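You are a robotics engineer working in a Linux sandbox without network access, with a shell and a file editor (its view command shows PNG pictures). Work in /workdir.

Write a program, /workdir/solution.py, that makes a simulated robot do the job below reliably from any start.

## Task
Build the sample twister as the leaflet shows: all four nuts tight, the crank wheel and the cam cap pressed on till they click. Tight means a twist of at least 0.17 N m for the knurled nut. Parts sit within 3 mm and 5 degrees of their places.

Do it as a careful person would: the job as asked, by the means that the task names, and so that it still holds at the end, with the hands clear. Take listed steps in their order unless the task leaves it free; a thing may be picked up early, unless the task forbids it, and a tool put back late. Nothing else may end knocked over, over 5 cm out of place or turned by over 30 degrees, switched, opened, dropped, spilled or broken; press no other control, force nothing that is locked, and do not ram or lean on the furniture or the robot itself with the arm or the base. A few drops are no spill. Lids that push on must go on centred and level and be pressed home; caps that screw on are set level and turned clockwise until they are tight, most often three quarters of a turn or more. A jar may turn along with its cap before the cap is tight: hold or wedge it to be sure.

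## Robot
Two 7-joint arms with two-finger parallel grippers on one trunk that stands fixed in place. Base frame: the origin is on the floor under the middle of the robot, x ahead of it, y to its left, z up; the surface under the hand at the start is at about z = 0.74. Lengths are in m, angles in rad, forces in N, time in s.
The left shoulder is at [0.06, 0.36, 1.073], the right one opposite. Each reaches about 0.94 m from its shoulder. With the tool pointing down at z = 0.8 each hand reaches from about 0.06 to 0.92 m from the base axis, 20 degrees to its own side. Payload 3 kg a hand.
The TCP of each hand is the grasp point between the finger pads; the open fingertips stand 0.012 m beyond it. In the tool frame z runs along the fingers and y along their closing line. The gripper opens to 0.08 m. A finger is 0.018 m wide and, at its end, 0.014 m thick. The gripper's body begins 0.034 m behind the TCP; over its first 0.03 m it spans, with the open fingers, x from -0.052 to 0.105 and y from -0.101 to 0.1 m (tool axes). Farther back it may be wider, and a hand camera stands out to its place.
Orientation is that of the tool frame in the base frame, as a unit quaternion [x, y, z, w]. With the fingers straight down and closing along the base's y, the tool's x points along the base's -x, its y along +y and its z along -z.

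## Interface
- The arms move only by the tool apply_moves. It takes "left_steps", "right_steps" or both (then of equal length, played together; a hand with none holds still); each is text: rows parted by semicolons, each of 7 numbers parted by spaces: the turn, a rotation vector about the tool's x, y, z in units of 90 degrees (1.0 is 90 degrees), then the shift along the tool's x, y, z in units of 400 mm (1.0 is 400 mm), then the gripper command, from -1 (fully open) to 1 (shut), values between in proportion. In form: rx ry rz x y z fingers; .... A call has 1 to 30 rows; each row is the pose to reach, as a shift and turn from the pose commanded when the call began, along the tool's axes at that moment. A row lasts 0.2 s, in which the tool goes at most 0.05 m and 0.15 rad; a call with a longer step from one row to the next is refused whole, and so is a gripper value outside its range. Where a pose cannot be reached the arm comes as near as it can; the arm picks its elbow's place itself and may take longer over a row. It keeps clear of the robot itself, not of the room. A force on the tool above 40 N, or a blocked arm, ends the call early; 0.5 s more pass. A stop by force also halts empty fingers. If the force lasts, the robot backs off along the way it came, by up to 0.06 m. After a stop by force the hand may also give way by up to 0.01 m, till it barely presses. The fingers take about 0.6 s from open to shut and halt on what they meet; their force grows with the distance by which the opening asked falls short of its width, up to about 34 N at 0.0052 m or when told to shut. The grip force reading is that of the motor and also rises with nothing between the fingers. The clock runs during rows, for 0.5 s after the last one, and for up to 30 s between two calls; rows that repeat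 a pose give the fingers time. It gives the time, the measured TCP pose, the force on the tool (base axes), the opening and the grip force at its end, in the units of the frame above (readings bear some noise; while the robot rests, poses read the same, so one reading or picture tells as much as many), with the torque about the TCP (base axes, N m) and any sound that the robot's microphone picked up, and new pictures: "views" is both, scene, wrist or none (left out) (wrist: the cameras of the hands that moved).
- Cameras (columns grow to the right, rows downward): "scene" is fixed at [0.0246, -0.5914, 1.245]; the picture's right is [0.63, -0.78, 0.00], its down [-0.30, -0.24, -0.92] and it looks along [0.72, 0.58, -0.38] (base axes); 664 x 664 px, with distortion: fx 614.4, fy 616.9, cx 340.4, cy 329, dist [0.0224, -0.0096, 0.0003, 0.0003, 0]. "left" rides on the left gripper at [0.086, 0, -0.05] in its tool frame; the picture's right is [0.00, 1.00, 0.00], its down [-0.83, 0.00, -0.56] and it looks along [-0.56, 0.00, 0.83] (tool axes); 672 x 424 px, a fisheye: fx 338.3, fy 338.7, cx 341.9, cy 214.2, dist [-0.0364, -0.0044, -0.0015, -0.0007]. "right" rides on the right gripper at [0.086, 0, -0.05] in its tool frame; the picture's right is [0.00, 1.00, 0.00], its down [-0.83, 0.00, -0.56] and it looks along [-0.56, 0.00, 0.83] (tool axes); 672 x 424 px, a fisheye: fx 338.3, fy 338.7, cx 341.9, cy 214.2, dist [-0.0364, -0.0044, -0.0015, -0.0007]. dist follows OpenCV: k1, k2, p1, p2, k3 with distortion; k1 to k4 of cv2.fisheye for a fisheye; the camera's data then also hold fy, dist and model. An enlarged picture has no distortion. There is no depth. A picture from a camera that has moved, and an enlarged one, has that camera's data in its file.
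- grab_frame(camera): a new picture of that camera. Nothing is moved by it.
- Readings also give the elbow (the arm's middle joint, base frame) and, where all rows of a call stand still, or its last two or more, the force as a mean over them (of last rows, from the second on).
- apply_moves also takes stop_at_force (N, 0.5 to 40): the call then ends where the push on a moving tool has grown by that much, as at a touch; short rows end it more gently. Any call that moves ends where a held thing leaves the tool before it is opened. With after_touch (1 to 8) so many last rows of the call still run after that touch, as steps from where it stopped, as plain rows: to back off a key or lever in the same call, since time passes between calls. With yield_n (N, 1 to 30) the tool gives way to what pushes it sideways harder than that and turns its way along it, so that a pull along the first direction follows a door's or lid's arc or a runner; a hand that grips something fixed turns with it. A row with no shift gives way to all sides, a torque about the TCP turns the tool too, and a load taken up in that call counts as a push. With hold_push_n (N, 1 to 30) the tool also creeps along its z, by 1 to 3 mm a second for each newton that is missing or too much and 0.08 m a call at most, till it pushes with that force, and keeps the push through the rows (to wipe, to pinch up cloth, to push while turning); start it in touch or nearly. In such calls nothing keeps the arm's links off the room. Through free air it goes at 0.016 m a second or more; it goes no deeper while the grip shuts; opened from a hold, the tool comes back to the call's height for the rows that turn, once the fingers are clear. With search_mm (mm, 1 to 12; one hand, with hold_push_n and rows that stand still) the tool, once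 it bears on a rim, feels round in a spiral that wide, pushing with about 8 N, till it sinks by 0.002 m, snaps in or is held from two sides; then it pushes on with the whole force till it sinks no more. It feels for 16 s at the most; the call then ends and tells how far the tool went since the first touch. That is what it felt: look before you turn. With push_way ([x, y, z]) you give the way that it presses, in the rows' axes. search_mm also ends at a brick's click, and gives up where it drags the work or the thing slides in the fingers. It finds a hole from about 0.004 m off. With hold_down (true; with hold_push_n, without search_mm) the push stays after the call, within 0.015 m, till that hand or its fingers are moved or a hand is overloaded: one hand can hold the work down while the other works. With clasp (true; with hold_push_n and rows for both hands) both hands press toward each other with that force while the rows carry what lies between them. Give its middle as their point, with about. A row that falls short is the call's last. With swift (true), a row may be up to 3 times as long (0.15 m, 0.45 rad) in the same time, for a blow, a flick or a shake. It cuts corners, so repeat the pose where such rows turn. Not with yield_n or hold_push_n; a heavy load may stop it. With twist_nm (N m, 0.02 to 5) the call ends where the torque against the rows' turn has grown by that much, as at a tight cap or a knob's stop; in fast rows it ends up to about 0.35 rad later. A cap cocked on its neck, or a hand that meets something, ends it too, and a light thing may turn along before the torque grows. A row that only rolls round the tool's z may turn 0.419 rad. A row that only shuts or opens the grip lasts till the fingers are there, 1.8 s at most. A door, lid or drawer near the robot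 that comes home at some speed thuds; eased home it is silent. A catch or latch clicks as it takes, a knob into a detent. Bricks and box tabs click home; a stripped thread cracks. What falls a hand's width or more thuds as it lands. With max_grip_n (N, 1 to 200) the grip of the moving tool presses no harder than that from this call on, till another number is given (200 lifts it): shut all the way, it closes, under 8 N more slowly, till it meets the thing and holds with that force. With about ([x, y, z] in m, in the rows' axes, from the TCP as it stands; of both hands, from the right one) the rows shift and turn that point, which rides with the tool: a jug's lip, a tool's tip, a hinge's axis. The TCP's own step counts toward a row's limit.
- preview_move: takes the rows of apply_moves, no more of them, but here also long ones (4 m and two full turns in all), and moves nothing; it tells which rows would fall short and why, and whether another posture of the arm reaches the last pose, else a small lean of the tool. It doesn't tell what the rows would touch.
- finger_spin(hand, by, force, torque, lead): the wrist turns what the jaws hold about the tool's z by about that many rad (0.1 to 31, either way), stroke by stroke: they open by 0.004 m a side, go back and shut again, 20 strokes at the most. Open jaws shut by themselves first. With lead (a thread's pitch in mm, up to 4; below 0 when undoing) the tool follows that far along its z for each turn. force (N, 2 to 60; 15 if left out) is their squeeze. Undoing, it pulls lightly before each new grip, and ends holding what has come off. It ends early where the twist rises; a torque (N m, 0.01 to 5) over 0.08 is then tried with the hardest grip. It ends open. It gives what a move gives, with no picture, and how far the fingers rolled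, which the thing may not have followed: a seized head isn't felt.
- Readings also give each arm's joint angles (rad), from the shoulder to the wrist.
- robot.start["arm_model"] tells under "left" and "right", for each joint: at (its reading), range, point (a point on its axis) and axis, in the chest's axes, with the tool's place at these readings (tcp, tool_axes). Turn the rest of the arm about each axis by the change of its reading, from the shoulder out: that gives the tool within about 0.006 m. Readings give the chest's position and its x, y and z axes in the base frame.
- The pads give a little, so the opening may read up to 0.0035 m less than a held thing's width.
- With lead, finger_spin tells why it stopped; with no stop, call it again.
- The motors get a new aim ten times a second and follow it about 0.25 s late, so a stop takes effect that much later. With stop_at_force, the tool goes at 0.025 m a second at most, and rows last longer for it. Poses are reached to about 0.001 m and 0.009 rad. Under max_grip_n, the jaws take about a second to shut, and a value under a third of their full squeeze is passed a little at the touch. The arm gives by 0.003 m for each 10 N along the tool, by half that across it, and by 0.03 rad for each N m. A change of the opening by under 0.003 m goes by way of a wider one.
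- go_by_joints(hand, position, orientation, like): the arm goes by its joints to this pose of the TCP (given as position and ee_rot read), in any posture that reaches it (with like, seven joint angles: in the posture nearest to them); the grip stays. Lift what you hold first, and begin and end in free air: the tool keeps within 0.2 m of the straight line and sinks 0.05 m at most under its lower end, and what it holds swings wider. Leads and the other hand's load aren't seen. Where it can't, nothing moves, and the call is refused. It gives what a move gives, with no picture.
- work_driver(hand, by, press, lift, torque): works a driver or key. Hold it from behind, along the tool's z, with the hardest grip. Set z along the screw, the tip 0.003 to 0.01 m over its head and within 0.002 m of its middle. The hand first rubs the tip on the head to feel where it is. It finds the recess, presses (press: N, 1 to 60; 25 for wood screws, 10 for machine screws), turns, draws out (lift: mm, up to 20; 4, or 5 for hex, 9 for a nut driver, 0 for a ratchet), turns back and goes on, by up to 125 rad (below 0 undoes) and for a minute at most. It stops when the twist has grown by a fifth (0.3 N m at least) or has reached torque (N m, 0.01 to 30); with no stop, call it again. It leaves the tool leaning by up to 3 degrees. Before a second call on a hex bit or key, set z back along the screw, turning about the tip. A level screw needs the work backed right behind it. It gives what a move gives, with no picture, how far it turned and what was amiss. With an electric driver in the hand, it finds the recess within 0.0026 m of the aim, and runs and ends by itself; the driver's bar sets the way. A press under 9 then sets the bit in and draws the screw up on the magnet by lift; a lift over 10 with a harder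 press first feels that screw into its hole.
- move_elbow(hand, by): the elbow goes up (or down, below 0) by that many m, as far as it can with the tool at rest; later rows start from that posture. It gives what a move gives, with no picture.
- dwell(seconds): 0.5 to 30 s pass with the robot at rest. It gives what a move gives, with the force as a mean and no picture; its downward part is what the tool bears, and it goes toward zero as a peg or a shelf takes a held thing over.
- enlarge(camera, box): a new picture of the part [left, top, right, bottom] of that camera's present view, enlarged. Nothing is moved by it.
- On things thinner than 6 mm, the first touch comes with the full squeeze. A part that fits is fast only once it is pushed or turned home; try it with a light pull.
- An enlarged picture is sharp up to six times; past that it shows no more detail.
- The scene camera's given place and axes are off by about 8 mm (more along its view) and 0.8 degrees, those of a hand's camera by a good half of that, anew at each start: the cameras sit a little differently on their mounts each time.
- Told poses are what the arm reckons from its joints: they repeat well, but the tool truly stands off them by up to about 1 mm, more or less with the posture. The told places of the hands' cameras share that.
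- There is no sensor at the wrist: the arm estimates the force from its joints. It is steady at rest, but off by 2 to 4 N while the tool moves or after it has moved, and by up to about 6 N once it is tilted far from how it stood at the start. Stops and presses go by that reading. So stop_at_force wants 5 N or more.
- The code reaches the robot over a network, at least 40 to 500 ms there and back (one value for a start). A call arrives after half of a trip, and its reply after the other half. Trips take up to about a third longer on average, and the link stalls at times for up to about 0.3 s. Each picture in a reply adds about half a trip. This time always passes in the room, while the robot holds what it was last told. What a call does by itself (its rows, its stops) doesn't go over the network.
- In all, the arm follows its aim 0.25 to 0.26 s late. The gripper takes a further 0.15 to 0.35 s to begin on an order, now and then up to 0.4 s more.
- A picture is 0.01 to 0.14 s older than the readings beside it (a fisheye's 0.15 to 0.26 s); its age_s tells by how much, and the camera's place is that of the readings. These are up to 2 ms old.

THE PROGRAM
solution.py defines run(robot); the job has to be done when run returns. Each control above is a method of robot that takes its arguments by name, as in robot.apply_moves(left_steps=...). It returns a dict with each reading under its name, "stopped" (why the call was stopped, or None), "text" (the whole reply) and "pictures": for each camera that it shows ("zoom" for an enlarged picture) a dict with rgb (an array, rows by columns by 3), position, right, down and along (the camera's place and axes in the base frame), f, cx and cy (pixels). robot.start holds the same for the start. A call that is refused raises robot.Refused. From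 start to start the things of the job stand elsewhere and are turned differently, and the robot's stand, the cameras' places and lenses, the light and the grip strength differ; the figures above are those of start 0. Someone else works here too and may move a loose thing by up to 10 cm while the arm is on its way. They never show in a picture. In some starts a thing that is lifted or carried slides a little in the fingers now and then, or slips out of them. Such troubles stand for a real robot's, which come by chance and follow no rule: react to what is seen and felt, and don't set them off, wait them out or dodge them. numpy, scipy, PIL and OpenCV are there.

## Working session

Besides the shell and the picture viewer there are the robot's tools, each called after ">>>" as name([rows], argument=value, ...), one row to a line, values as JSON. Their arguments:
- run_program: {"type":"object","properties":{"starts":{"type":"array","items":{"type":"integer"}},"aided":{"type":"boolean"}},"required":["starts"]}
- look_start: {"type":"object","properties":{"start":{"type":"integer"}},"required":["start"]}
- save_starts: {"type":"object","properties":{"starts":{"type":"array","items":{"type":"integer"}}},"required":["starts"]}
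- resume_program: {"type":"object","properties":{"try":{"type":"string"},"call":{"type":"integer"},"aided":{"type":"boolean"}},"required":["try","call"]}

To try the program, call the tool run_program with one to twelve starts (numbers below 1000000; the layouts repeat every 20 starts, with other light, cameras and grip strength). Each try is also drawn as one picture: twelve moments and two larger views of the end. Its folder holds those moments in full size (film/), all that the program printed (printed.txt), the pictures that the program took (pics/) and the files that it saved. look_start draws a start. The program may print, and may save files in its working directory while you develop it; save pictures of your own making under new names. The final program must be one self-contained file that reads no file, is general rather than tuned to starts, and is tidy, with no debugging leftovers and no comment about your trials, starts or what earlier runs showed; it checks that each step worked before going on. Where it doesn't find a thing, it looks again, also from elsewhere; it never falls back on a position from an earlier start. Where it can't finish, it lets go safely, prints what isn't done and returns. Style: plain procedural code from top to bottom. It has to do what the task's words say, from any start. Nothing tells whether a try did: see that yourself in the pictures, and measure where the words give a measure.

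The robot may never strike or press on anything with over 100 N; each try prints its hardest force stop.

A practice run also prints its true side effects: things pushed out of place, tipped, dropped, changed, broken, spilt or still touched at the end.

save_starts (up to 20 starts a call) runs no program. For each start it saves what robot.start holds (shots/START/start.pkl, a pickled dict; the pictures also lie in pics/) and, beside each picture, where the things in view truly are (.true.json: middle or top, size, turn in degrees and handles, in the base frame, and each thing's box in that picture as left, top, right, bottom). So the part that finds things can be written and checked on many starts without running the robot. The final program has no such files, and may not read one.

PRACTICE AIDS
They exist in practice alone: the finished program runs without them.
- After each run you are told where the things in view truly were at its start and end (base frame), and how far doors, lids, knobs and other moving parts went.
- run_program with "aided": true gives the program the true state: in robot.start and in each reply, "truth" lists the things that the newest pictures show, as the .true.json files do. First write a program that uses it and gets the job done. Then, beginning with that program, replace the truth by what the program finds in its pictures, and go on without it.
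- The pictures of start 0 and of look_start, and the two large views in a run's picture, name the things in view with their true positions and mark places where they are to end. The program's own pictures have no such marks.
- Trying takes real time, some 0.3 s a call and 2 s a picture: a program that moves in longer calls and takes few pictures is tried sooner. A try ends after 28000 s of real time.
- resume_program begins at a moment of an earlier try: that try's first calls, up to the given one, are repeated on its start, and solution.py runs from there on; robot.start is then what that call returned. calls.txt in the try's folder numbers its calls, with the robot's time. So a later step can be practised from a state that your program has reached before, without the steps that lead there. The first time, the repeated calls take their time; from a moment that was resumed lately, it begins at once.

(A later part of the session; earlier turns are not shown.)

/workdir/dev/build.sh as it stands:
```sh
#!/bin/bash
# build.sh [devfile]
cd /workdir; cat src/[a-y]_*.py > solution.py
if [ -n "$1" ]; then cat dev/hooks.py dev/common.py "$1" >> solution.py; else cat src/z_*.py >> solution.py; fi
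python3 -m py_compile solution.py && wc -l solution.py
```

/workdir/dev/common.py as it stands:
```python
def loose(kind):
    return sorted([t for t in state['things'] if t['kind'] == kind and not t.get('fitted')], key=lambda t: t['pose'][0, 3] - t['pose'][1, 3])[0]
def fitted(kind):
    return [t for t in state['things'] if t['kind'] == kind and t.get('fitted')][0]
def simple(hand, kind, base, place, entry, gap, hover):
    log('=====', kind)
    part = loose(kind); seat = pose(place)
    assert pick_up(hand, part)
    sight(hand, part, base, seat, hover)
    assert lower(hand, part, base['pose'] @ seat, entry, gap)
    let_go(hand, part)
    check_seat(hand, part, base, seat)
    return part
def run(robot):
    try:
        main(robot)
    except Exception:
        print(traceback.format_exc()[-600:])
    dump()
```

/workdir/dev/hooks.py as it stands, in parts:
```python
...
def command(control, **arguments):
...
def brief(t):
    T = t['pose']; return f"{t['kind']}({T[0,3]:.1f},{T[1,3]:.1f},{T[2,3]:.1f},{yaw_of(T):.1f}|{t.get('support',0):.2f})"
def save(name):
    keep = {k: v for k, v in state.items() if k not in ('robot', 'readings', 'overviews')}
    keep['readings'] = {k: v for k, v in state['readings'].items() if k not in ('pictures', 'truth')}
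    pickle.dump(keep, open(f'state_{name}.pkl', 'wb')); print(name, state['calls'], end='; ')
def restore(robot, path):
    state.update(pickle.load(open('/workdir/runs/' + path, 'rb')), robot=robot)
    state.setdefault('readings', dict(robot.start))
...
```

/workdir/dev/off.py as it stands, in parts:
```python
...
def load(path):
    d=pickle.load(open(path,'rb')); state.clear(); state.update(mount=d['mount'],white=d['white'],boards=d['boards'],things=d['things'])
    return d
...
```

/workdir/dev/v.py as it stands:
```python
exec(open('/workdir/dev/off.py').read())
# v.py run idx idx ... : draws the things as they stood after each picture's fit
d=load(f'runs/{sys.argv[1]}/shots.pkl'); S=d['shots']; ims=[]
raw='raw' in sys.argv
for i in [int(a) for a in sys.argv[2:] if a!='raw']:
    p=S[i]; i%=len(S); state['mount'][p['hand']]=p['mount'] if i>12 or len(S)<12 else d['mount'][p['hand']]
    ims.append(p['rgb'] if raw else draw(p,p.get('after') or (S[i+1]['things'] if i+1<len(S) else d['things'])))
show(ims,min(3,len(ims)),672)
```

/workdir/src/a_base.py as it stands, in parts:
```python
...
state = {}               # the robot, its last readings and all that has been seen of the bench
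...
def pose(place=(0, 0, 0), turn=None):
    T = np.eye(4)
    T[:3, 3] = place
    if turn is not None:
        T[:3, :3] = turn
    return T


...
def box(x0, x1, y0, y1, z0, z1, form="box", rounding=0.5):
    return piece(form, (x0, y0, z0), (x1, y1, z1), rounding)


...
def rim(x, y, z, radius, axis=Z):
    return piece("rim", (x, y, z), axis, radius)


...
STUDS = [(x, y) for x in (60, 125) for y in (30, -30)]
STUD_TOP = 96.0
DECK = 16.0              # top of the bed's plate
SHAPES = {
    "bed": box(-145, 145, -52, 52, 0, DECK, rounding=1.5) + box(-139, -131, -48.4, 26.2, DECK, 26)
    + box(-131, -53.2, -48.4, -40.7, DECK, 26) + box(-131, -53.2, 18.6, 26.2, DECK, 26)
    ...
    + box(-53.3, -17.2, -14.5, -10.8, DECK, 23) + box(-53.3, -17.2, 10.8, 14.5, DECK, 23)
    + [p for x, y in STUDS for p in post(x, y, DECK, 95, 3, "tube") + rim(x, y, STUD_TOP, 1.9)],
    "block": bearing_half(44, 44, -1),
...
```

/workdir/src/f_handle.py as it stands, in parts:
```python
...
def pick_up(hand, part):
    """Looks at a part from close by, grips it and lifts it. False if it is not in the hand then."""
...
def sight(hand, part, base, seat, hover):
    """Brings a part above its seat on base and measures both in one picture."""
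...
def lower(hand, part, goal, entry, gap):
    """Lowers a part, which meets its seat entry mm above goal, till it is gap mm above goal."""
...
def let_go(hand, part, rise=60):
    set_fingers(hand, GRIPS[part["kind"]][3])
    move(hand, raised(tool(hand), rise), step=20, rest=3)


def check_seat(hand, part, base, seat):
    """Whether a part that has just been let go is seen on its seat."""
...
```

View /workdir/start0/pics/000_scene.png

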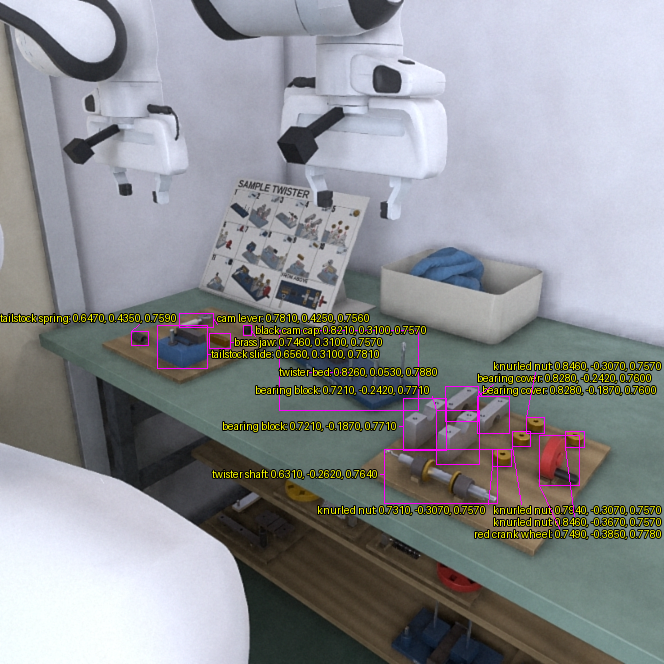

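View /workdir/pics/leaf.png

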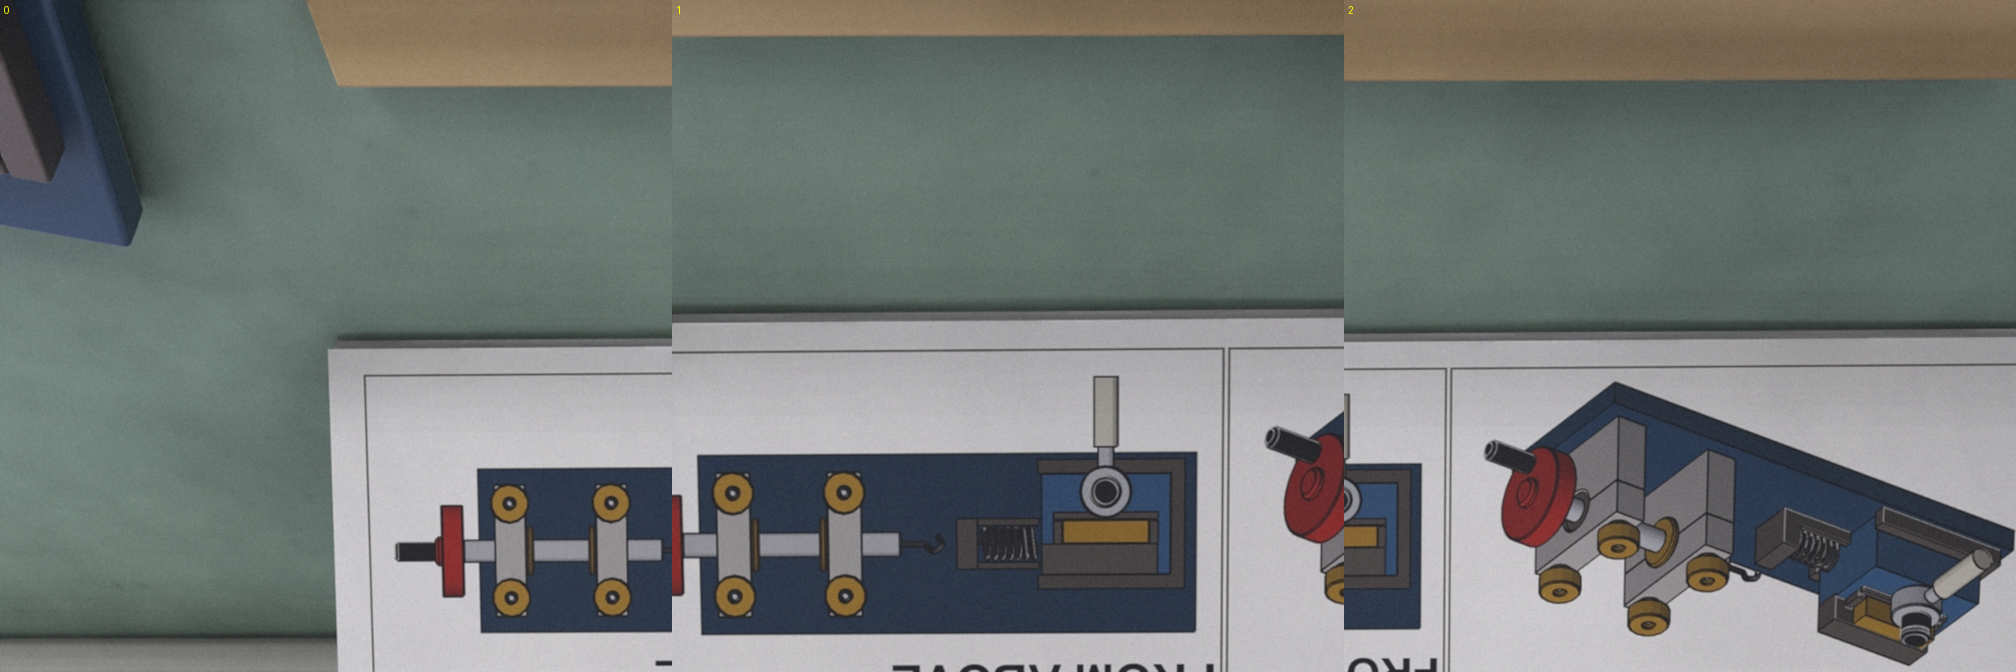

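```bash
cd /workdir && python3 -c "
import json
d=json.load(open('shots/0/pics/000_scene.true.json'))
for t in d['things']: print({k:v for k,v in t.items() if k!='box'})" | cut -c1-400; tail -30 runs/013_start0/log.txt | cut -c1-260
```

```text
{'name': 'twister bed', 'centre': [0.826, 0.053, 0.788], 'size': [0.29, 0.104, 0.096], 'yaw': -104.0, 'tilt': 0, 'foot_top_z': [0.74, 0.836]}
{'name': 'bearing block', 'centre': [0.721, -0.187, 0.771], 'size': [0.02, 0.084, 0.044], 'yaw': -90.0, 'tilt': 0, 'foot_top_z': [0.749, 0.793]}
{'name': 'bearing cover', 'centre': [0.828, -0.187, 0.76], 'size': [0.02, 0.084, 0.022], 'yaw': -90.0, 'tilt': 0, 'foot_top_z': [0.749, 0.771]}
{'name': 'bearing block', 'centre': [0.721, -0.242, 0.771], 'size': [0.02, 0.084, 0.044], 'yaw': -90.0, 'tilt': 0, 'foot_top_z': [0.749, 0.793]}
{'name': 'bearing cover', 'centre': [0.828, -0.242, 0.76], 'size': [0.02, 0.084, 0.022], 'yaw': -90.0, 'tilt': 0, 'foot_top_z': [0.749, 0.771]}
{'name': 'twister shaft', 'centre': [0.631, -0.262, 0.764], 'size': [0.031, 0.031, 0.168], 'yaw': 0.0, 'tilt': 90, 'foot_top_z': [0.749, 0.78]}
{'name': 'tailstock slide', 'centre': [0.656, 0.31, 0.781], 'size': [0.075, 0.058, 0.065], 'yaw': -90.0, 'tilt': 0, 'foot_top_z': [0.749, 0.814]}
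{'name': 'tailstock spring', 'centre': [0.647, 0.435, 0.759], 'size': [0.02, 0.02, 0.035], 'yaw': 180.0, 'tilt': 90, 'foot_top_z': [0.748, 0.77]}
{'name': 'brass jaw', 'centre': [0.746, 0.31, 0.757], 'size': [0.05, 0.013, 0.016], 'yaw': -90.0, 'tilt': 0, 'foot_top_z': [0.749, 0.765]}
{'name': 'cam lever', 'centre': [0.781, 0.425, 0.756], 'size': [0.03, 0.081, 0.014], 'yaw': -90.0, 'tilt': 0, 'foot_top_z': [0.749, 0.763]}
{'name': 'knurled nut', 'centre': [0.846, -0.307, 0.757], 'size': [0.025, 0.025, 0.016], 'yaw': -90.0, 'tilt': 0, 'foot_top_z': [0.749, 0.765]}
{'name': 'knurled nut', 'centre': [0.794, -0.307, 0.757], 'size': [0.025, 0.025, 0.016], 'yaw': -90.0, 'tilt': 0, 'foot_top_z': [0.749, 0.765]}
{'name': 'knurled nut', 'centre': [0.846, -0.367, 0.757], 'size': [0.025, 0.025, 0.016], 'yaw': -90.0, 'tilt': 0, 'foot_top_z': [0.749, 0.765]}
{'name': 'knurled nut', 'centre': [0.731, -0.307, 0.757], 'size': [0.025, 0.025, 0.016], 'yaw': -90.0, 'tilt': 0, 'foot_top_z': [0.749, 0.765]}
{'name': 'red crank wheel', 'centre': [0.749, -0.385, 0.778], 'size': [0.058, 0.058, 0.044], 'yaw': 180.0, 'tilt': 90, 'foot_top_z': [0.748, 0.808]}
{'name': 'black cam cap', 'centre': [0.821, 0.31, 0.757], 'size': [0.018, 0.018, 0.016], 'yaw': -90.0, 'tilt': 0, 'foot_top_z': [0.749, 0.764]}
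[160 t=434]     dwell r [679.8  -9.  836.9] yaw=-84.9 F=[-0.1, 0.2, 2.1] M=[0.05, 0.06, -0.02] w=36.0 gf=0.1 {'seconds': 0.5}  
[161 t=473]     finger_spin r [679.7  -8.7 837. ] yaw=-17.8 F=[0.4, -0.4, 1.7] M=[-0.01, 0.04, -0.01] w=36.7 gf=0.0 {'by': 12, 'force': 15, 'torque': 0.25, 'lead': 1.0} {'fingers rolled': 5.114, 'strokes': 4} the twist at the wrist rose to the torque asked for
[162 t=532]     finger_spin r [680.   -8.6 835. ] yaw=14.9 F=[0.3, 1.4, 3.1] M=[-0.17, 0.0, 0.02] w=36.0 gf=0.0 {'by': 12, 'force': 15, 'torque': 0.25, 'lead': 1.0} {'fingers rolled': 12.008, 'strokes': 5} 
[163 t=533]      r [680.   -8.6 835. ] yaw=14.9 F=[0.3, 1.6, 3.0] M=[-0.22, 0.01, -0.04] w=37.9 gf=0.1   
[164 t=535]      r [679.9  -8.8 895.1] yaw=14.9 F=[0.0, -0.3, 1.6] M=[0.02, 0.09, 0.06] w=37.9 gf=0.1   
[165 t=535] picture 0 right
[165 t=535] check nut(678.7,-8.1,823.4,-91.3|0.93) bed(649.7,52.3,741.9,-91.3|0.63) [-0.13 -0.08 -0.47  0.31  0.31  0.  ]
[166 t=538]      r [679.8  -8.8 895. ] yaw=14.9 F=[0.0, -0.4, 1.5] M=[0.03, 0.11, 0.03] w=79.9 gf=0.1   
[167 t=541]      r [ 646.4 -108.4  876. ] yaw=88.5 F=[0.1, 0.7, 2.0] M=[0.02, -0.01, 0.11] w=79.9 gf=0.0   
[168 t=541] picture 1 right
[169 t=544]      r [ 646.  -142.   877.9] yaw=88.7 F=[-1.5, -0.1, 5.0] M=[-0.11, -0.01, -0.18] w=79.9 gf=0.0   
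[170 t=544] picture 2 right
[171 t=548]      r [ 648.7 -109.9  876.3] yaw=-1.1 F=[0.1, 1.9, 2.1] M=[-0.37, 0.07, 0.09] w=79.9 gf=0.0   
[172 t=548] picture 3 right
[173 t=552]      r [ 647.4 -108.2  875.9] yaw=43.9 F=[0.3, 0.6, 3.4] M=[-0.07, 0.27, 0.09] w=79.9 gf=0.0   
[174 t=552] picture 4 right
[175 t=558]      r [ 747.8 -366.7  851.7] yaw=-90.1 F=[-0.1, 1.5, 2.9] M=[-0.11, 0.02, -0.13] w=79.9 gf=0.0   
[176 t=558] picture 5 right
[177 t=562]      r [ 747.1 -365.6  880.3] yaw=-154.3 F=[1.6, -0.8, 2.5] M=[0.05, 0.06, 0.05] w=79.9 gf=0.0  {'right hand out of reach, approached as far as the arm can': 'row 10 (row 10: joint 7 at its end (1 is at the shoulder); short by 0.0 m and 0.105 rad)'
[178 t=562] picture 6 right
```

```bash
cd /workdir && python3 - <<'E'
import re
s=open('src/a_base.py').read()
a=s.index('    "bed": box(-145'); b=s.index('    + [p for x, y in STUDS')
s=s[:a]+'''    "bed": box(-145.4, 145.4, -52.3, 52.3, 2.1, DECK, "slab", 4.2)
    + box(-138, -129.8, -48.5, 26.5, DECK, 27.1, rounding=1.3)
    + box(-130, -52.5, -48.5, -40.5, DECK, 27.1, rounding=1.3)
    + box(-130, -52.5, 18.1, 26.5, DECK, 27.1, rounding=1.3)
    + box(-17.4, -5.2, -14.7, 14.7, DECK, 40, rounding=1.3)
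    + box(-53.5, -17.4, -14.7, -10.5, DECK, 23.7, rounding=1.3)
    + box(-53.5, -17.4, 10.5, 14.7, DECK, 23.7, rounding=1.3)
'''+s[b:]
s=s.replace('rim(x, y, STUD_TOP, 1.9)','rim(x, y, STUD_TOP, 2)')
open('src/a_base.py','w').write(s)
E
cat dev/fit3.py; grep -n "finger_spin\|=====\|sight\|left \|off aim" runs/013_start0/log.txt runs/014_start0/log.txt | cut -c1-280
```

```text
exec(open('/workdir/dev/off.py').read())
load('runs/012_start0/shots.pkl')
O,C,A,B,D=shots('010_start0'),shots('011_start0'),shots('012_start0'),shots('013_start0'),shots('014_start0')
def bed(d):
    k=d['deck']
    return (box(-d['L'], d['L'], -d['W'], d['W'], d['z0'], k,'slab', rounding=d['r']) + box(d['e0'], d['e1'], d['f0'], d['b1'], k, d['rt'],rounding=d['r2'])
    + box(d['e1'], d['x1'], d['f0'], d['f1'], k, d['rt'],rounding=d['r2']) + box(d['e1'], d['x1'], d['b0'], d['b1'], k, d['rt'],rounding=d['r2'])
    + box(d['a0'], d['a1'], -d['aw'], d['aw'], k, d['at'],rounding=d['r2'])
    + box(d['c0'], d['a0'], -d['aw'], -d['cw'], k, d['ct'],rounding=d['r2']) + box(d['c0'], d['a0'], d['cw'], d['aw'], k, d['ct'],rounding=d['r2'])
    + [p for x in (d['s0'],d['s1']) for y in (d['sy']+30,d['sy']-30) for p in post(x, y, k, d['sh'], d['sr'], "tube") + rim(x, y, d['st'], d['tr'])])
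d=dict(L=145,W=52,deck=16,z0=2,r=2.5,r2=1,e0=-139,e1=-131,f0=-48.4,f1=-40.7,b0=18.6,b1=26.2,rt=26,x1=-53.2,a0=-17.2,a1=-5.7,aw=14.5,at=39,c0=-53.3,cw=10.8,ct=23,s0=60,s1=125,sy=0,sh=95,sr=3,st=96,tr=1.9)
P=[O[15],O[17]]+[C[i] for i in (1,2,4,5,7,8,10,11,13,14)]+[A[1],B[0],D[1]]
t=near(C[2],'bed',0); t['pose']=pose((650.5,52.7,740),rot('z',-91.3)); t['slack']=np.array([2,2,.01,.01,.01,1.])
parts=[dict(x,slack=ON_BENCH) for x in O[10]['things'] if x['kind'] in('block','cover','nut','wheel')]
R=[p for p in O[2:12] if p['hand']=='right']
# static refit with per-picture occluders
import types
_me=match_edges
def match_edges(thing,p,others,reach): 
    if thing['kind']=='bed': return _me(thing,p,[o for o in p['next'] if o['kind']!='bed'],reach) if any(p is q for q in P) else None
    return _me(thing,p,others,reach) if not any(p is q for q in P) else None
_ve=visible_edges
def visible_edges(thing,p,others,sp): return _ve(thing,p,[o for o in p['next'] if o['kind']!='bed'] if thing['kind']=='bed' else others,sp)
for it in range(3):
    print(to_vector(state['mount']['right']))
    fit([t]+parts,P+R+[O[16]],reaches=(2,1.2,.7,.7),wobble=.3,calibrate=True)
    refit('bed',bed,d,[(t,P,[])],fixed=('sr','deck','s0','s1','sy','st','sh'),wobble=.3)
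print(to_vector(state['mount']['right']),to_vector(t['pose'])); print(np.array([p['shift'] for p in P]).T)
show([draw(p,[t]) for p in (P[1],P[3],P[7],P[13])],2,800)
runs/013_start0/log.txt:2:[161 t=473]     finger_spin r [679.7  -8.7 837. ] yaw=-17.8 F=[0.4, -0.4, 1.7] M=[-0.01, 0.04, -0.01] w=36.7 gf=0.0 {'by': 12, 'force': 15, 'torque': 0.25, 'lead': 1.0} {'fingers rolled': 5.114, 'strokes': 4} the twist at the wrist rose to the torque ask
runs/013_start0/log.txt:3:[162 t=532]     finger_spin r [680.   -8.6 835. ] yaw=14.9 F=[0.3, 1.4, 3.1] M=[-0.17, 0.0, 0.02] w=36.0 gf=0.0 {'by': 12, 'force': 15, 'torque': 0.25, 'lead': 1.0} {'fingers rolled': 12.008, 'strokes': 5} 
runs/014_start0/log.txt:30:[193 t=575] sight nut(616.5,-71.3,855.0,-90.9|0.70) bed(651.3,53.4,740.2,-91.1|0.66) slid [ 1.32  0.29 -1.56  0.05 -0.81 -0.  ] base [-0.58  1.37 -1.6  -0.19 -0.06  0.13]
runs/014_start0/log.txt:34:[196 t=579] off aim [-0.34  0.13  0.13 -0.13 -0.03 -0.34]
runs/014_start0/log.txt:37:[198 t=582] left 14.461479135137893 off aim [  0.16   0.12 -14.46  -0.13  -0.03  -0.34]
runs/014_start0/log.txt:38:[199 t=647]     finger_spin r [618.8 -72.1 848.6] yaw=-102.1 F=[0.0, 0.0, 2.6] M=[-0.11, 0.06, 0.18] w=38.6 gf=0.0 {'by': 31, 'force': 15, 'torque': 0.35, 'lead': 1.0} {'fingers rolled': 17.453, 'strokes': 7} 
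runs/014_start0/log.txt:39:[200 t=709]     finger_spin r [618.6 -72.3 845.9] yaw=-102.3 F=[-1.3, 0.3, 1.5] M=[-0.02, -0.13, 0.09] w=35.8 gf=0.0 {'by': 31, 'force': 15, 'torque': 0.35, 'lead': 1.0} {'fingers rolled': 15.708, 'strokes': 6} 
runs/014_start0/log.txt:40:[201 t=757]     finger_spin r [618.7 -72.5 845. ] yaw=-12.2 F=[-0.7, -0.5, 2.6] M=[0.12, -0.08, -0.02] w=36.2 gf=0.0 {'by': 31, 'force': 15, 'torque': 0.35, 'lead': 1.0} {'fingers rolled': 7.679, 'strokes': 5} the twist at the wrist rose to the torque a
```

```bash
cd /workdir && python3 - <<'E'
import json,glob
for k in range(20):
    T={}
    for f in glob.glob(f'shots/{k}/pics/*.true.json'):
        for t in json.load(open(f))['things']: T[t['name']]=t
    print(k,' '.join(f"{n.split()[-1]}({t['centre'][0]*1000:.0f},{t['centre'][1]*1000:.0f},{t['yaw']:.0f})" for n,t in sorted(T.items()) if n.split()[-1] in('wheel','slide','spring','jaw','lever','cap','shaft')))
E
```

```text
0 cap(821,310,-90) jaw(746,310,-90) lever(781,425,-90) wheel(749,-385,180) slide(656,310,-90) spring(647,435,180) shaft(631,-262,0)
1 cap(820,286,-96) jaw(745,294,-96) lever(791,405,-96) wheel(749,-383,180) slide(656,303,-96) spring(659,428,174) shaft(631,-260,0)
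2 cap(833,292,-90) jaw(758,292,-90) lever(792,407,-90) wheel(749,-383,180) slide(668,291,-90) spring(658,416,-180) shaft(631,-260,0)
3 cap(826,302,-87) jaw(751,298,-87) lever(779,415,-87) wheel(756,-380,-177) slide(661,294,-87) spring(645,418,-177) shaft(630,-264,3)
4 cap(821,310,-90) jaw(746,310,-90) lever(781,425,-90) wheel(749,-383,180) slide(656,310,-90) spring(647,435,180) shaft(631,-260,0)
5 cap(820,282,-92) jaw(745,284,-92) lever(783,398,-92) wheel(737,-378,177) slide(655,287,-92) spring(649,412,178) shaft(625,-249,-3)
6 cap(817,284,-90) jaw(742,285,-90) lever(777,399,-90) wheel(738,-377,174) slide(652,285,-90) spring(643,410,180) shaft(633,-242,-6)
7 cap(823,292,-87) jaw(748,288,-87) lever(776,405,-87) wheel(749,-384,-179) slide(658,283,-87) spring(642,407,-177) shaft(628,-263,1)
8 cap(827,299,-93) jaw(752,303,-93) lever(792,416,-93) wheel(749,-383,180) slide(662,307,-93) spring(659,432,177) shaft(631,-260,0)
9 cap(837,307,-85) jaw(763,301,-85) lever(787,419,-85) wheel(749,-383,180) slide(673,294,-85) spring(653,417,-175) shaft(631,-260,0)
10 cap(826,295,-91) jaw(751,297,-91) lever(788,411,-91) wheel(748,-392,-178) slide(661,299,-91) spring(654,424,179) shaft(625,-273,2)
11 cap(818,310,-91) jaw(743,311,-91) lever(779,425,-91) wheel(739,-377,175) slide(653,312,-91) spring(646,437,179) shaft(630,-245,-5)
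12 cap(819,294,-88) jaw(744,292,-88) lever(776,408,-88) wheel(741,-372,-180) slide(654,289,-88) spring(642,414,-178) shaft(622,-250,0)
13 cap(847,305,-81) jaw(773,294,-81) lever(790,412,-81) wheel(744,-381,176) slide(684,280,-81) spring(656,402,-171) shaft(635,-250,-5)
14 cap(836,314,-88) jaw(761,311,-88) lever(791,427,-88) wheel(749,-383,180) slide(671,308,-88) spring(657,433,-178) shaft(631,-260,0)
15 cap(830,307,-88) jaw(755,305,-88) lever(786,421,-88) wheel(743,-392,179) slide(665,302,-88) spring(652,427,-178) shaft(626,-269,-1)
16 cap(823,307,-87) jaw(748,304,-87) lever(777,420,-87) wheel(750,-378,-178) slide(658,300,-87) spring(643,424,-177) shaft(627,-259,2)
17 cap(821,310,-90) jaw(746,310,-90) lever(781,425,-90) wheel(749,-383,180) slide(656,310,-90) spring(647,435,180) shaft(631,-260,0)
18 cap(822,295,-93) jaw(747,299,-93) lever(788,412,-93) wheel(749,-383,180) slide(657,304,-93) spring(655,429,177) shaft(631,-260,0)
19 cap(821,313,-90) jaw(746,313,-90) lever(779,428,-90) wheel(738,-384,175) slide(656,312,-90) spring(645,437,-180) shaft(631,-252,-5)
```

```bash
cd /workdir && cat > dev/exp.py <<'E'
def main(robot):
    restore(robot, '013_start0/state_nut1.pkl'); bed = state['bed']; hand = 'right'
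    print([brief(t) for t in state['things'] if t['kind']=='nut'])
    for stud in ((60, -30), (125, 30), (125, -30)):
        part = loose('nut'); seat = pose((*stud, 82))
        assert pick_up(hand, part)
        sight(hand, part, bed, seat, 28)
        lower(hand, part, bed['pose'] @ seat, 14, 0)
        for i in range(5):
            r = command('finger_spin', hand=hand, by=31, force=15, torque=0.3, lead=1.0)
            if r['stopped']: break
        let_go(hand, part); check_seat(hand, part, bed, seat)
    save('nuts')
    part = loose('wheel')
    assert pick_up(hand, part)
    shaft = fitted('shaft')
    sight(hand, part, bed, pose((154.8+35, 0, 60)), 50)
    save('wheel_up')
E
dev/build.sh dev/exp.py
```

```text
1192 solution.py
```

>>> resume_program(try="013_start0", call=165)

```text
start 0: the program ran to its end; ended at 1458 s after 73 calls; force stops 0; side effects: tw crank is still touched; picture: runs/015_start0/film.png
truly, at the start (base frame, m): twister bed middle [0.826, 0.053, 0.788], turned -104.0 degrees; bearing block middle [0.721, -0.187, 0.771], turned -90.0 degrees; bearing cover middle [0.828, -0.187, 0.76], turned -90.0 degrees; bearing block middle [0.721, -0.242, 0.771], turned -90.0 degrees; bearing cover middle [0.828, -0.242, 0.76], turned -90.0 degrees; twister shaft middle [0.631, -0.262, 0.764], turned 0.0 degrees; tailstock slide middle [0.656, 0.31, 0.781], turned -90.0 degrees; tailstock spring middle [0.647, 0.435, 0.759], turned 180.0 degrees; brass jaw middle [0.746, 0.31, 0.757], turned -90.0 degrees; cam lever middle [0.781, 0.425, 0.756], turned -90.0 degrees; knurled nut middle [0.846, -0.307, 0.757], turned -90.0 degrees; knurled nut middle [0.794, -0.307, 0.757], turned -90.0 degrees; knurled nut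 middle [0.846, -0.367, 0.757], turned -90.0 degrees; knurled nut middle [0.731, -0.307, 0.757], turned -90.0 degrees; red crank wheel middle [0.749, -0.385, 0.778], turned 180.0 degrees; black cam cap middle [0.821, 0.31, 0.757], turned -90.0 degrees
truly, at the end (base frame, m): twister bed middle [0.65, 0.052, 0.788], turned -91.0 degrees; bearing block middle [0.648, -0.008, 0.778], turned -91.0 degrees; bearing cover middle [0.648, -0.008, 0.811], turned -91.0 degrees; bearing block middle [0.647, -0.073, 0.778], turned -91.0 degrees; bearing cover middle [0.647, -0.073, 0.811], turned -91.0 degrees; twister shaft middle [0.648, -0.032, 0.799], turned 179.0 degrees; tailstock slide middle [0.656, 0.31, 0.781], turned -90.0 degrees; tailstock spring middle [0.647, 0.435, 0.759], turned 180.0 degrees; brass jaw middle [0.746, 0.31, 0.757], turned -90.0 degrees; cam lever middle [0.781, 0.425, 0.756], turned -90.0 degrees; knurled nut middle [0.677, -0.074, 0.83], turned -118.0 degrees; knurled nut middle [0.618, -0.007, 0.83], turned -120.0 degrees; knurled nut middle [0.617, -0.072, 0.83], turned -141.0 degrees; knurled nut middle [0.678, -0.009, 0.83], turned -89.0 degrees; red crank wheel middle [0.645, -0.159, 0.851], turned 163.0 degrees; black cam cap middle [0.821, 0.31, 0.757], turned -90.0 degrees
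['nut(846.2,-307.4,749.1,-0.0|0.83)', 'nut(846.2,-367.8,749.0,-0.0|0.86)', 'nut(678.8,-7.6,823.2,-91.3|0.93)', 'nut(794.0,-307.2,749.2,-0.0|0.84)']
nuts 229; wheel_up 238;
```

```bash
cd /workdir && grep -v "^\[[0-9]* t=[0-9]*\]      " runs/015_start0/log.txt | cut -c1-250 | sed -e "s/{'by': 31, 'force': 15, 'torque': 0.3, 'lead': 1.0}//" ; tail -12 runs/015_start0/log.txt | cut -c1-200; python3 dev/v.py 015_start0 -2 -1 -3
```

```text
[168 t=540] picture 0 right
[168 t=540] close nut(793.7,-306.4,749.5,-0.0|0.93)
[174 t=550] picture 1 right
[174 t=550] sight nut(618.6,-6.0,852.6,-91.3|0.73) bed(649.8,52.4,741.6,-91.4|0.72) slid [ 0.41  0.21 -0.65  0.03 -0.03  0.  ] base [ 0.52 -0.13 -0.18  0.14  0.01 -0.1 ]
[177 t=554] off aim [-0.85 -0.29 -0.54 -0.21  0.28  0.23]
[179 t=558] left 6.14205960569052 off aim [-0.84 -0.18 -6.14 -0.21  0.16  0.23]
[180 t=623]     finger_spin r [619.7  -6.8 841. ] yaw=-92.6 F=[0.3, 0.1, 2.3] M=[-0.11, 0.19, 0.05] w=38.6 gf=0.0  {'fingers rolled': 17.279, 'strokes': 7} 
[181 t=688]     finger_spin r [619.6  -8.3 839.1] yaw=-93.4 F=[0.3, -0.1, 2.4] M=[-0.04, 0.17, -0.02] w=38.9 gf=0.0  {'fingers rolled': 15.708, 'strokes': 6} 
[182 t=758]     finger_spin r [620.3  -8.8 838.1] yaw=-93.6 F=[0.4, 1.3, 2.1] M=[-0.15, 0.04, 0.05] w=36.0 gf=0.1  {'fingers rolled': 15.708, 'strokes': 6} 
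[183 t=818]     finger_spin r [619.   -6.6 838. ] yaw=-93.8 F=[0.0, 0.4, 1.6] M=[-0.01, 0.1, 0.02] w=36.0 gf=0.1  {'fingers rolled': 12.566, 'strokes': 5} 
[184 t=891]     finger_spin r [619.6  -7.3 839.2] yaw=37.9 F=[-0.4, 1.8, 1.2] M=[-0.36, 0.05, -0.07] w=36.5 gf=0.1  {'fingers rolled': 11.275, 'strokes': 7} the twist at the wrist rose to the torque 
[187 t=895] picture 2 right
[187 t=895] check nut(618.7,-7.0,822.8,-91.4|0.74) bed(649.6,51.9,741.1,-91.4|0.73) [-0.17  0.44 -0.38  0.09 -0.1   0.04]
[190 t=900] picture 3 right
[190 t=900] close nut(845.8,-306.2,749.4,-0.0|0.93)
[196 t=910] picture 4 right
[196 t=910] sight nut(676.5,-73.6,852.2,-91.0|0.83) bed(650.1,52.8,741.1,-91.4|0.81) slid [-0.09  0.31 -0.88  0.05 -0.2   0.  ] base [-0.44  0.28 -0.51 -0.08  0.09  0.02]
[199 t=914] off aim [-0.37  0.13 -0.76 -0.09  0.03  0.13]
[201 t=918] left 6.653837877068895 off aim [-0.54 -0.15 -6.66  0.02 -0.09  0.13]
[202 t=983]     finger_spin r [678.2 -73.  840.4] yaw=-102.0 F=[0.8, 0.1, 3.1] M=[-0.1, 0.04, 0.03] w=38.6 gf=0.2  {'fingers rolled': 17.453, 'strokes': 7} 
[203 t=1048]     finger_spin r [678.1 -73.4 837.1] yaw=-102.8 F=[0.5, -1.5, 2.1] M=[0.12, 0.11, -0.06] w=38.9 gf=0.1  {'fingers rolled': 15.708, 'strokes': 6} 
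[204 t=1112]     finger_spin r [678.3 -73.9 837.3] yaw=-103.1 F=[-0.7, 0.6, 2.4] M=[-0.05, -0.04, 0.16] w=36.0 gf=0.1  {'fingers rolled': 15.708, 'strokes': 6} 
[205 t=1177]     finger_spin r [677.7 -73.8 839. ] yaw=40.2 F=[-0.6, 0.5, 2.6] M=[-0.03, 0.05, -0.11] w=37.7 gf=0.1  {'fingers rolled': 10.053, 'strokes': 6} the twist at the wrist rose to the torque
[208 t=1180] picture 5 right
[208 t=1180] check nut(677.1,-73.3,822.7,-91.4|0.78) bed(649.5,52.2,740.9,-91.5|0.82) [-0.31  0.44  0.03  0.03  0.12  0.11]
[211 t=1185] picture 6 right
[211 t=1185] close nut(845.8,-366.1,749.5,-0.0|0.95)
[217 t=1196] picture 7 right
[217 t=1196] sight nut(618.1,-71.3,851.8,-91.5|0.68) bed(650.1,52.8,740.5,-91.6|0.76) slid [-0.01  0.26 -0.89  0.05 -0.02 -0.  ] base [ 0.01  0.03 -0.6   0.11  0.18 -0.24]
[220 t=1200] off aim [ 0.23 -0.58 -0.21 -0.14 -0.26 -0.11]
[222 t=1204] left 7.505672873322396 off aim [-0.66 -0.12 -7.51 -0.03 -0.26 -0.23]
[223 t=1267]     finger_spin r [617.5 -72.8 840.5] yaw=-102.9 F=[-0.1, 1.2, 2.2] M=[-0.19, 0.04, 0.01] w=36.0 gf=0.1  {'fingers rolled': 17.453, 'strokes': 7} 
[224 t=1328]     finger_spin r [617.6 -72.3 837.7] yaw=-103.1 F=[1.4, -0.9, 2.7] M=[0.03, 0.11, 0.01] w=37.0 gf=0.1  {'fingers rolled': 15.708, 'strokes': 6} 
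[225 t=1398]     finger_spin r [617.1 -73.4 836.9] yaw=-104.0 F=[-1.1, 1.1, 4.0] M=[-0.03, -0.16, 0.14] w=36.2 gf=0.1  {'fingers rolled': 15.708, 'strokes': 6} 
[226 t=1439]     finger_spin r [616.5 -72.4 838.1] yaw=16.9 F=[-0.4, 1.2, 2.2] M=[-0.09, 0.1, 0.1] w=38.6 gf=0.1  {'fingers rolled': 4.433, 'strokes': 4} the twist at the wrist rose to the torque ask
[229 t=1442] picture 8 right
[229 t=1442] check nut(616.5,-72.0,822.3,-91.6|0.67) bed(649.2,51.6,741.1,-91.7|0.82) [-0.51  1.12 -0.68  0.14  0.09  0.14]
[232 t=1447] picture 9 right
[232 t=1447] close wheel(748.8,-363.6,778.4,-90.2|0.76)
[238 t=1457] picture 10 right
[238 t=1457] sight wheel(645.0,-137.8,852.3,-91.6|0.64) bed(650.0,51.7,740.0,-91.5|0.75) slid [ 0.65  0.29 -1.15 -0.12  0.02  0.1 ] base [ 1.07 -0.14 -0.49 -0.02 -0.11  0.09]
[229 t=1442] check nut(616.5,-72.0,822.3,-91.6|0.67) bed(649.2,51.6,741.1,-91.7|0.82) [-0.51  1.12 -0.68  0.14  0.09  0.14]
[230 t=1444]      r [616.4 -72.4 898.1] yaw=16.9 F=[0.0, 0.6, 0.4] M=[0.01, -0.12, 0.13] w=73.7 gf=0.1   
[231 t=1447]      r [ 748.  -370.3  843.1] yaw=89.8 F=[-1.1, 0.1, 2.2] M=[0.13, -0.05, 0.2] w=73.7 gf=0.1   
[232 t=1447] picture 9 right
[232 t=1447] close wheel(748.8,-363.6,778.4,-90.2|0.76)
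[233 t=1449]      r [ 748.8 -370.   814.2] yaw=89.8 F=[-0.7, 0.8, 1.9] M=[-0.12, 0.02, 0.12] w=73.7 gf=0.0   
[234 t=1451]      r [ 748.8 -369.5  782.9] yaw=89.8 F=[-1.5, -0.4, 3.0] M=[0.11, -0.17, 0.1] w=73.7 gf=0.0 {'stop_at_force': 8}  
[235 t=1453]      r [ 748.7 -369.5  782.8] yaw=89.8 F=[-1.5, -0.3, 2.9] M=[0.08, -0.22, 0.08] w=56.9 gf=33.7   
[236 t=1454]      r [ 748.9 -369.7  802.6] yaw=89.8 F=[-1.1, -0.2, 0.7] M=[-0.04, -0.03, 0.03] w=56.9 gf=33.8   
[237 t=1457]      r [ 645.2 -143.4  856.1] yaw=88.5 F=[0.4, 0.8, 1.2] M=[-0.11, 0.07, 0.08] w=56.9 gf=34.2   
[238 t=1457] picture 10 right
[238 t=1457] sight wheel(645.0,-137.8,852.3,-91.6|0.64) bed(650.0,51.7,740.0,-91.5|0.75) slid [ 0.65  0.29 -1.15 -0.12  0.02  0.1 ] base [ 1.07 -0.14 -0.49 -0.02 -0.11  0.09]
```

View /workdir/pics/a.png

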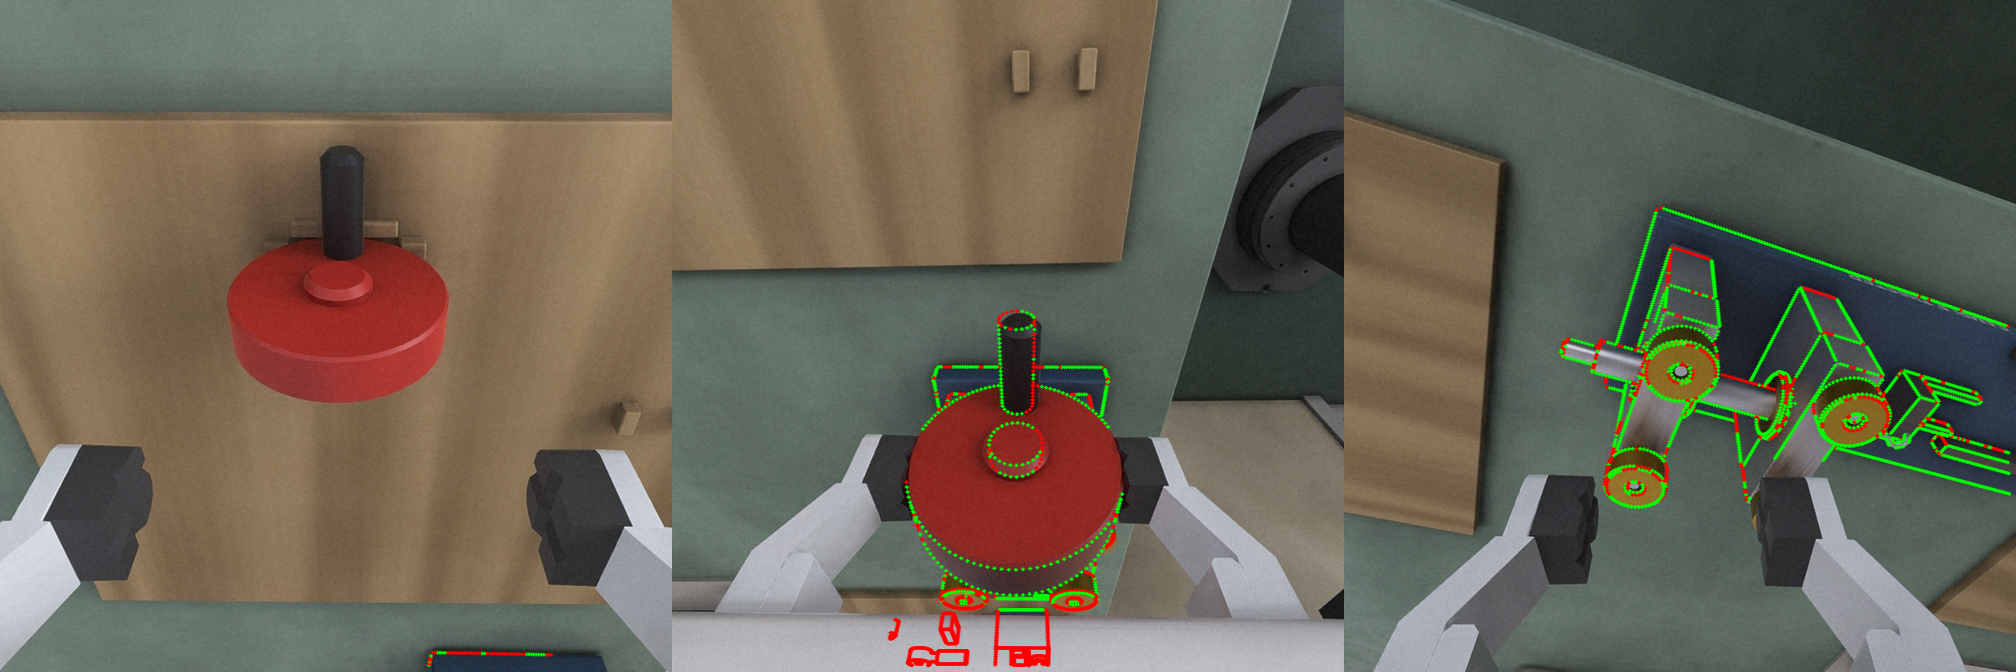

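```bash
cd /workdir && cat runs/014_start0/printed.txt | cut -c1-700; cat runs/013_start0/printed.txt | cut -c1-900 | head -20
```

```text
[-89.0]
13.5:0.28 11.3:0.48 9.4:0.25 7.3:0.32 5.5:0.19 3.4:0.29 1.1:0.14 -0.5:0.3 -4.6:0.36 -9.0:0.2 -13.0:0.21 -16.9:-0.06 -27.1:-0.05 -36.1:0.46 -46.6:0.27 [-104.0] []
{'stopped': None, 't': 647.2, 'right_position': [0.6188, -0.0721, 0.8486], 'right_grip_width': 0.0386, 'right_grip_force': 0.0, 'fingers rolled': 17.453, 'strokes': 7, 'truth': [{'name': 'twister bed', 'centre': [0.651, 0.052, 0.788], 'size': [0.29, 0.104, 0.096], 'yaw': -91.0, 'tilt': 0, 'foot_top_z': [0.74, 0.836]}, {'name': 'bearing block', 'centre': [0.65, -0.008, 0.778], 'size': [0.02, 0.084, 0.044], 'yaw': -91.0, 'tilt': 0, 'foot_top_z': [0.756, 0.8]}, {'name': 'bearing cover', 'centre': [0.65, -0.008, 0.811], 'size': [0.02, 0.084, 0.022], 'yaw': -91.0, 'tilt': 0, 'foot_top_z': [0.8, 0.822]}, {'name': 'bearing block', 'centre': [0.649, -0.073, 0.778], 'size': [0.02, 0.084, 0.044], 'yaw
{'stopped': None, 't': 709.2, 'right_position': [0.6186, -0.0723, 0.8459], 'right_grip_width': 0.0358, 'right_grip_force': 0.0, 'fingers rolled': 15.708, 'strokes': 6, 'truth': [{'name': 'twister bed', 'centre': [0.651, 0.052, 0.788], 'size': [0.29, 0.104, 0.096], 'yaw': -91.0, 'tilt': 0, 'foot_top_z': [0.74, 0.836]}, {'name': 'bearing block', 'centre': [0.65, -0.008, 0.778], 'size': [0.02, 0.084, 0.044], 'yaw': -91.0, 'tilt': 0, 'foot_top_z': [0.756, 0.8]}, {'name': 'bearing cover', 'centre': [0.65, -0.008, 0.811], 'size': [0.02, 0.084, 0.022], 'yaw': -91.0, 'tilt': 0, 'foot_top_z': [0.8, 0.822]}, {'name': 'bearing block', 'centre': [0.649, -0.073, 0.778], 'size': [0.02, 0.084, 0.044], 'yaw
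{'stopped': 'the twist at the wrist rose to the torque asked for', 't': 757.2, 'right_position': [0.6187, -0.0725, 0.845], 'right_grip_width': 0.0362, 'right_grip_force': 0.0, 'fingers rolled': 7.679, 'strokes': 5, 'truth': [{'name': 'twister bed', 'centre': [0.651, 0.052, 0.788], 'size': [0.29, 0.104, 0.096], 'yaw': -91.0, 'tilt': 0, 'foot_top_z': [0.74, 0.836]}, {'name': 'bearing block', 'centre': [0.65, -0.008, 0.778], 'size': [0.02, 0.084, 0.044], 'yaw': -91.0, 'tilt': 0, 'foot_top_z': [0.756, 0.8]}, {'name': 'bearing cover', 'centre': [0.65, -0.008, 0.811], 'size': [0.02, 0.084, 0.022], 'yaw': -91.0, 'tilt': 0, 'foot_top_z': [0.8, 0.822]}, {'name': 'bearing block', 'centre': [0.649, -0.
[147.0, -104.0]
-13.6:0.45 -15.2:0.42 -17.0:0.44 -19.3:0.38 -21.4:0.33 -23.2:0.5 -25.4:0.46 -27.5:0.27 -31.6:0.33 -35.3:0.21 -39.6:0.22 -43.8:0.02 -54.2:0.12 -63.8:0.2 -73.4:0.28 [138.0, -104.0]
-72.0:0.13 -69.8:0.27 -67.8:0.25 -66.2:-0.13 -64.3:-0.33 -62.7:-0.37 -60.8:-0.52 -58.5:-0.31 -54.6:-0.2 -50.4:-0.2 -46.2:-0.21 -42.3:-0.11 -32.2:-0.03 -21.9:-0.09 -12.1:0.03 [-171.0, -104.0]
{'stopped': 'the twist at the wrist rose to the torque asked for', 't': 473.3, 'right_position': [0.6797, -0.0087, 0.837], 'right_force': [0.4, -0.4, 1.7], 'right_mean force': [0.65, -0.43, 1.8], 'right_ft_torque': [-0.01, 0.04, -0.01], 'right_grip_width': 0.0367, 'right_grip_force': 0.0, 'fingers rolled': 5.114, 'strokes': 4, 'pictures': {}}
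{'stopped': None, 't': 531.6, 'right_position': [0.68, -0.0086, 0.835], 'right_force': [0.3, 1.4, 3.1], 'right_mean force': [0.37, 1.39, 3.16], 'right_ft_torque': [-0.17, 0.0, 0.02], 'right_grip_width': 0.036, 'right_grip_force': 0.0, 'fingers rolled': 12.008, 'strokes': 5, 'pictures': {}}
nut1 165; 
```

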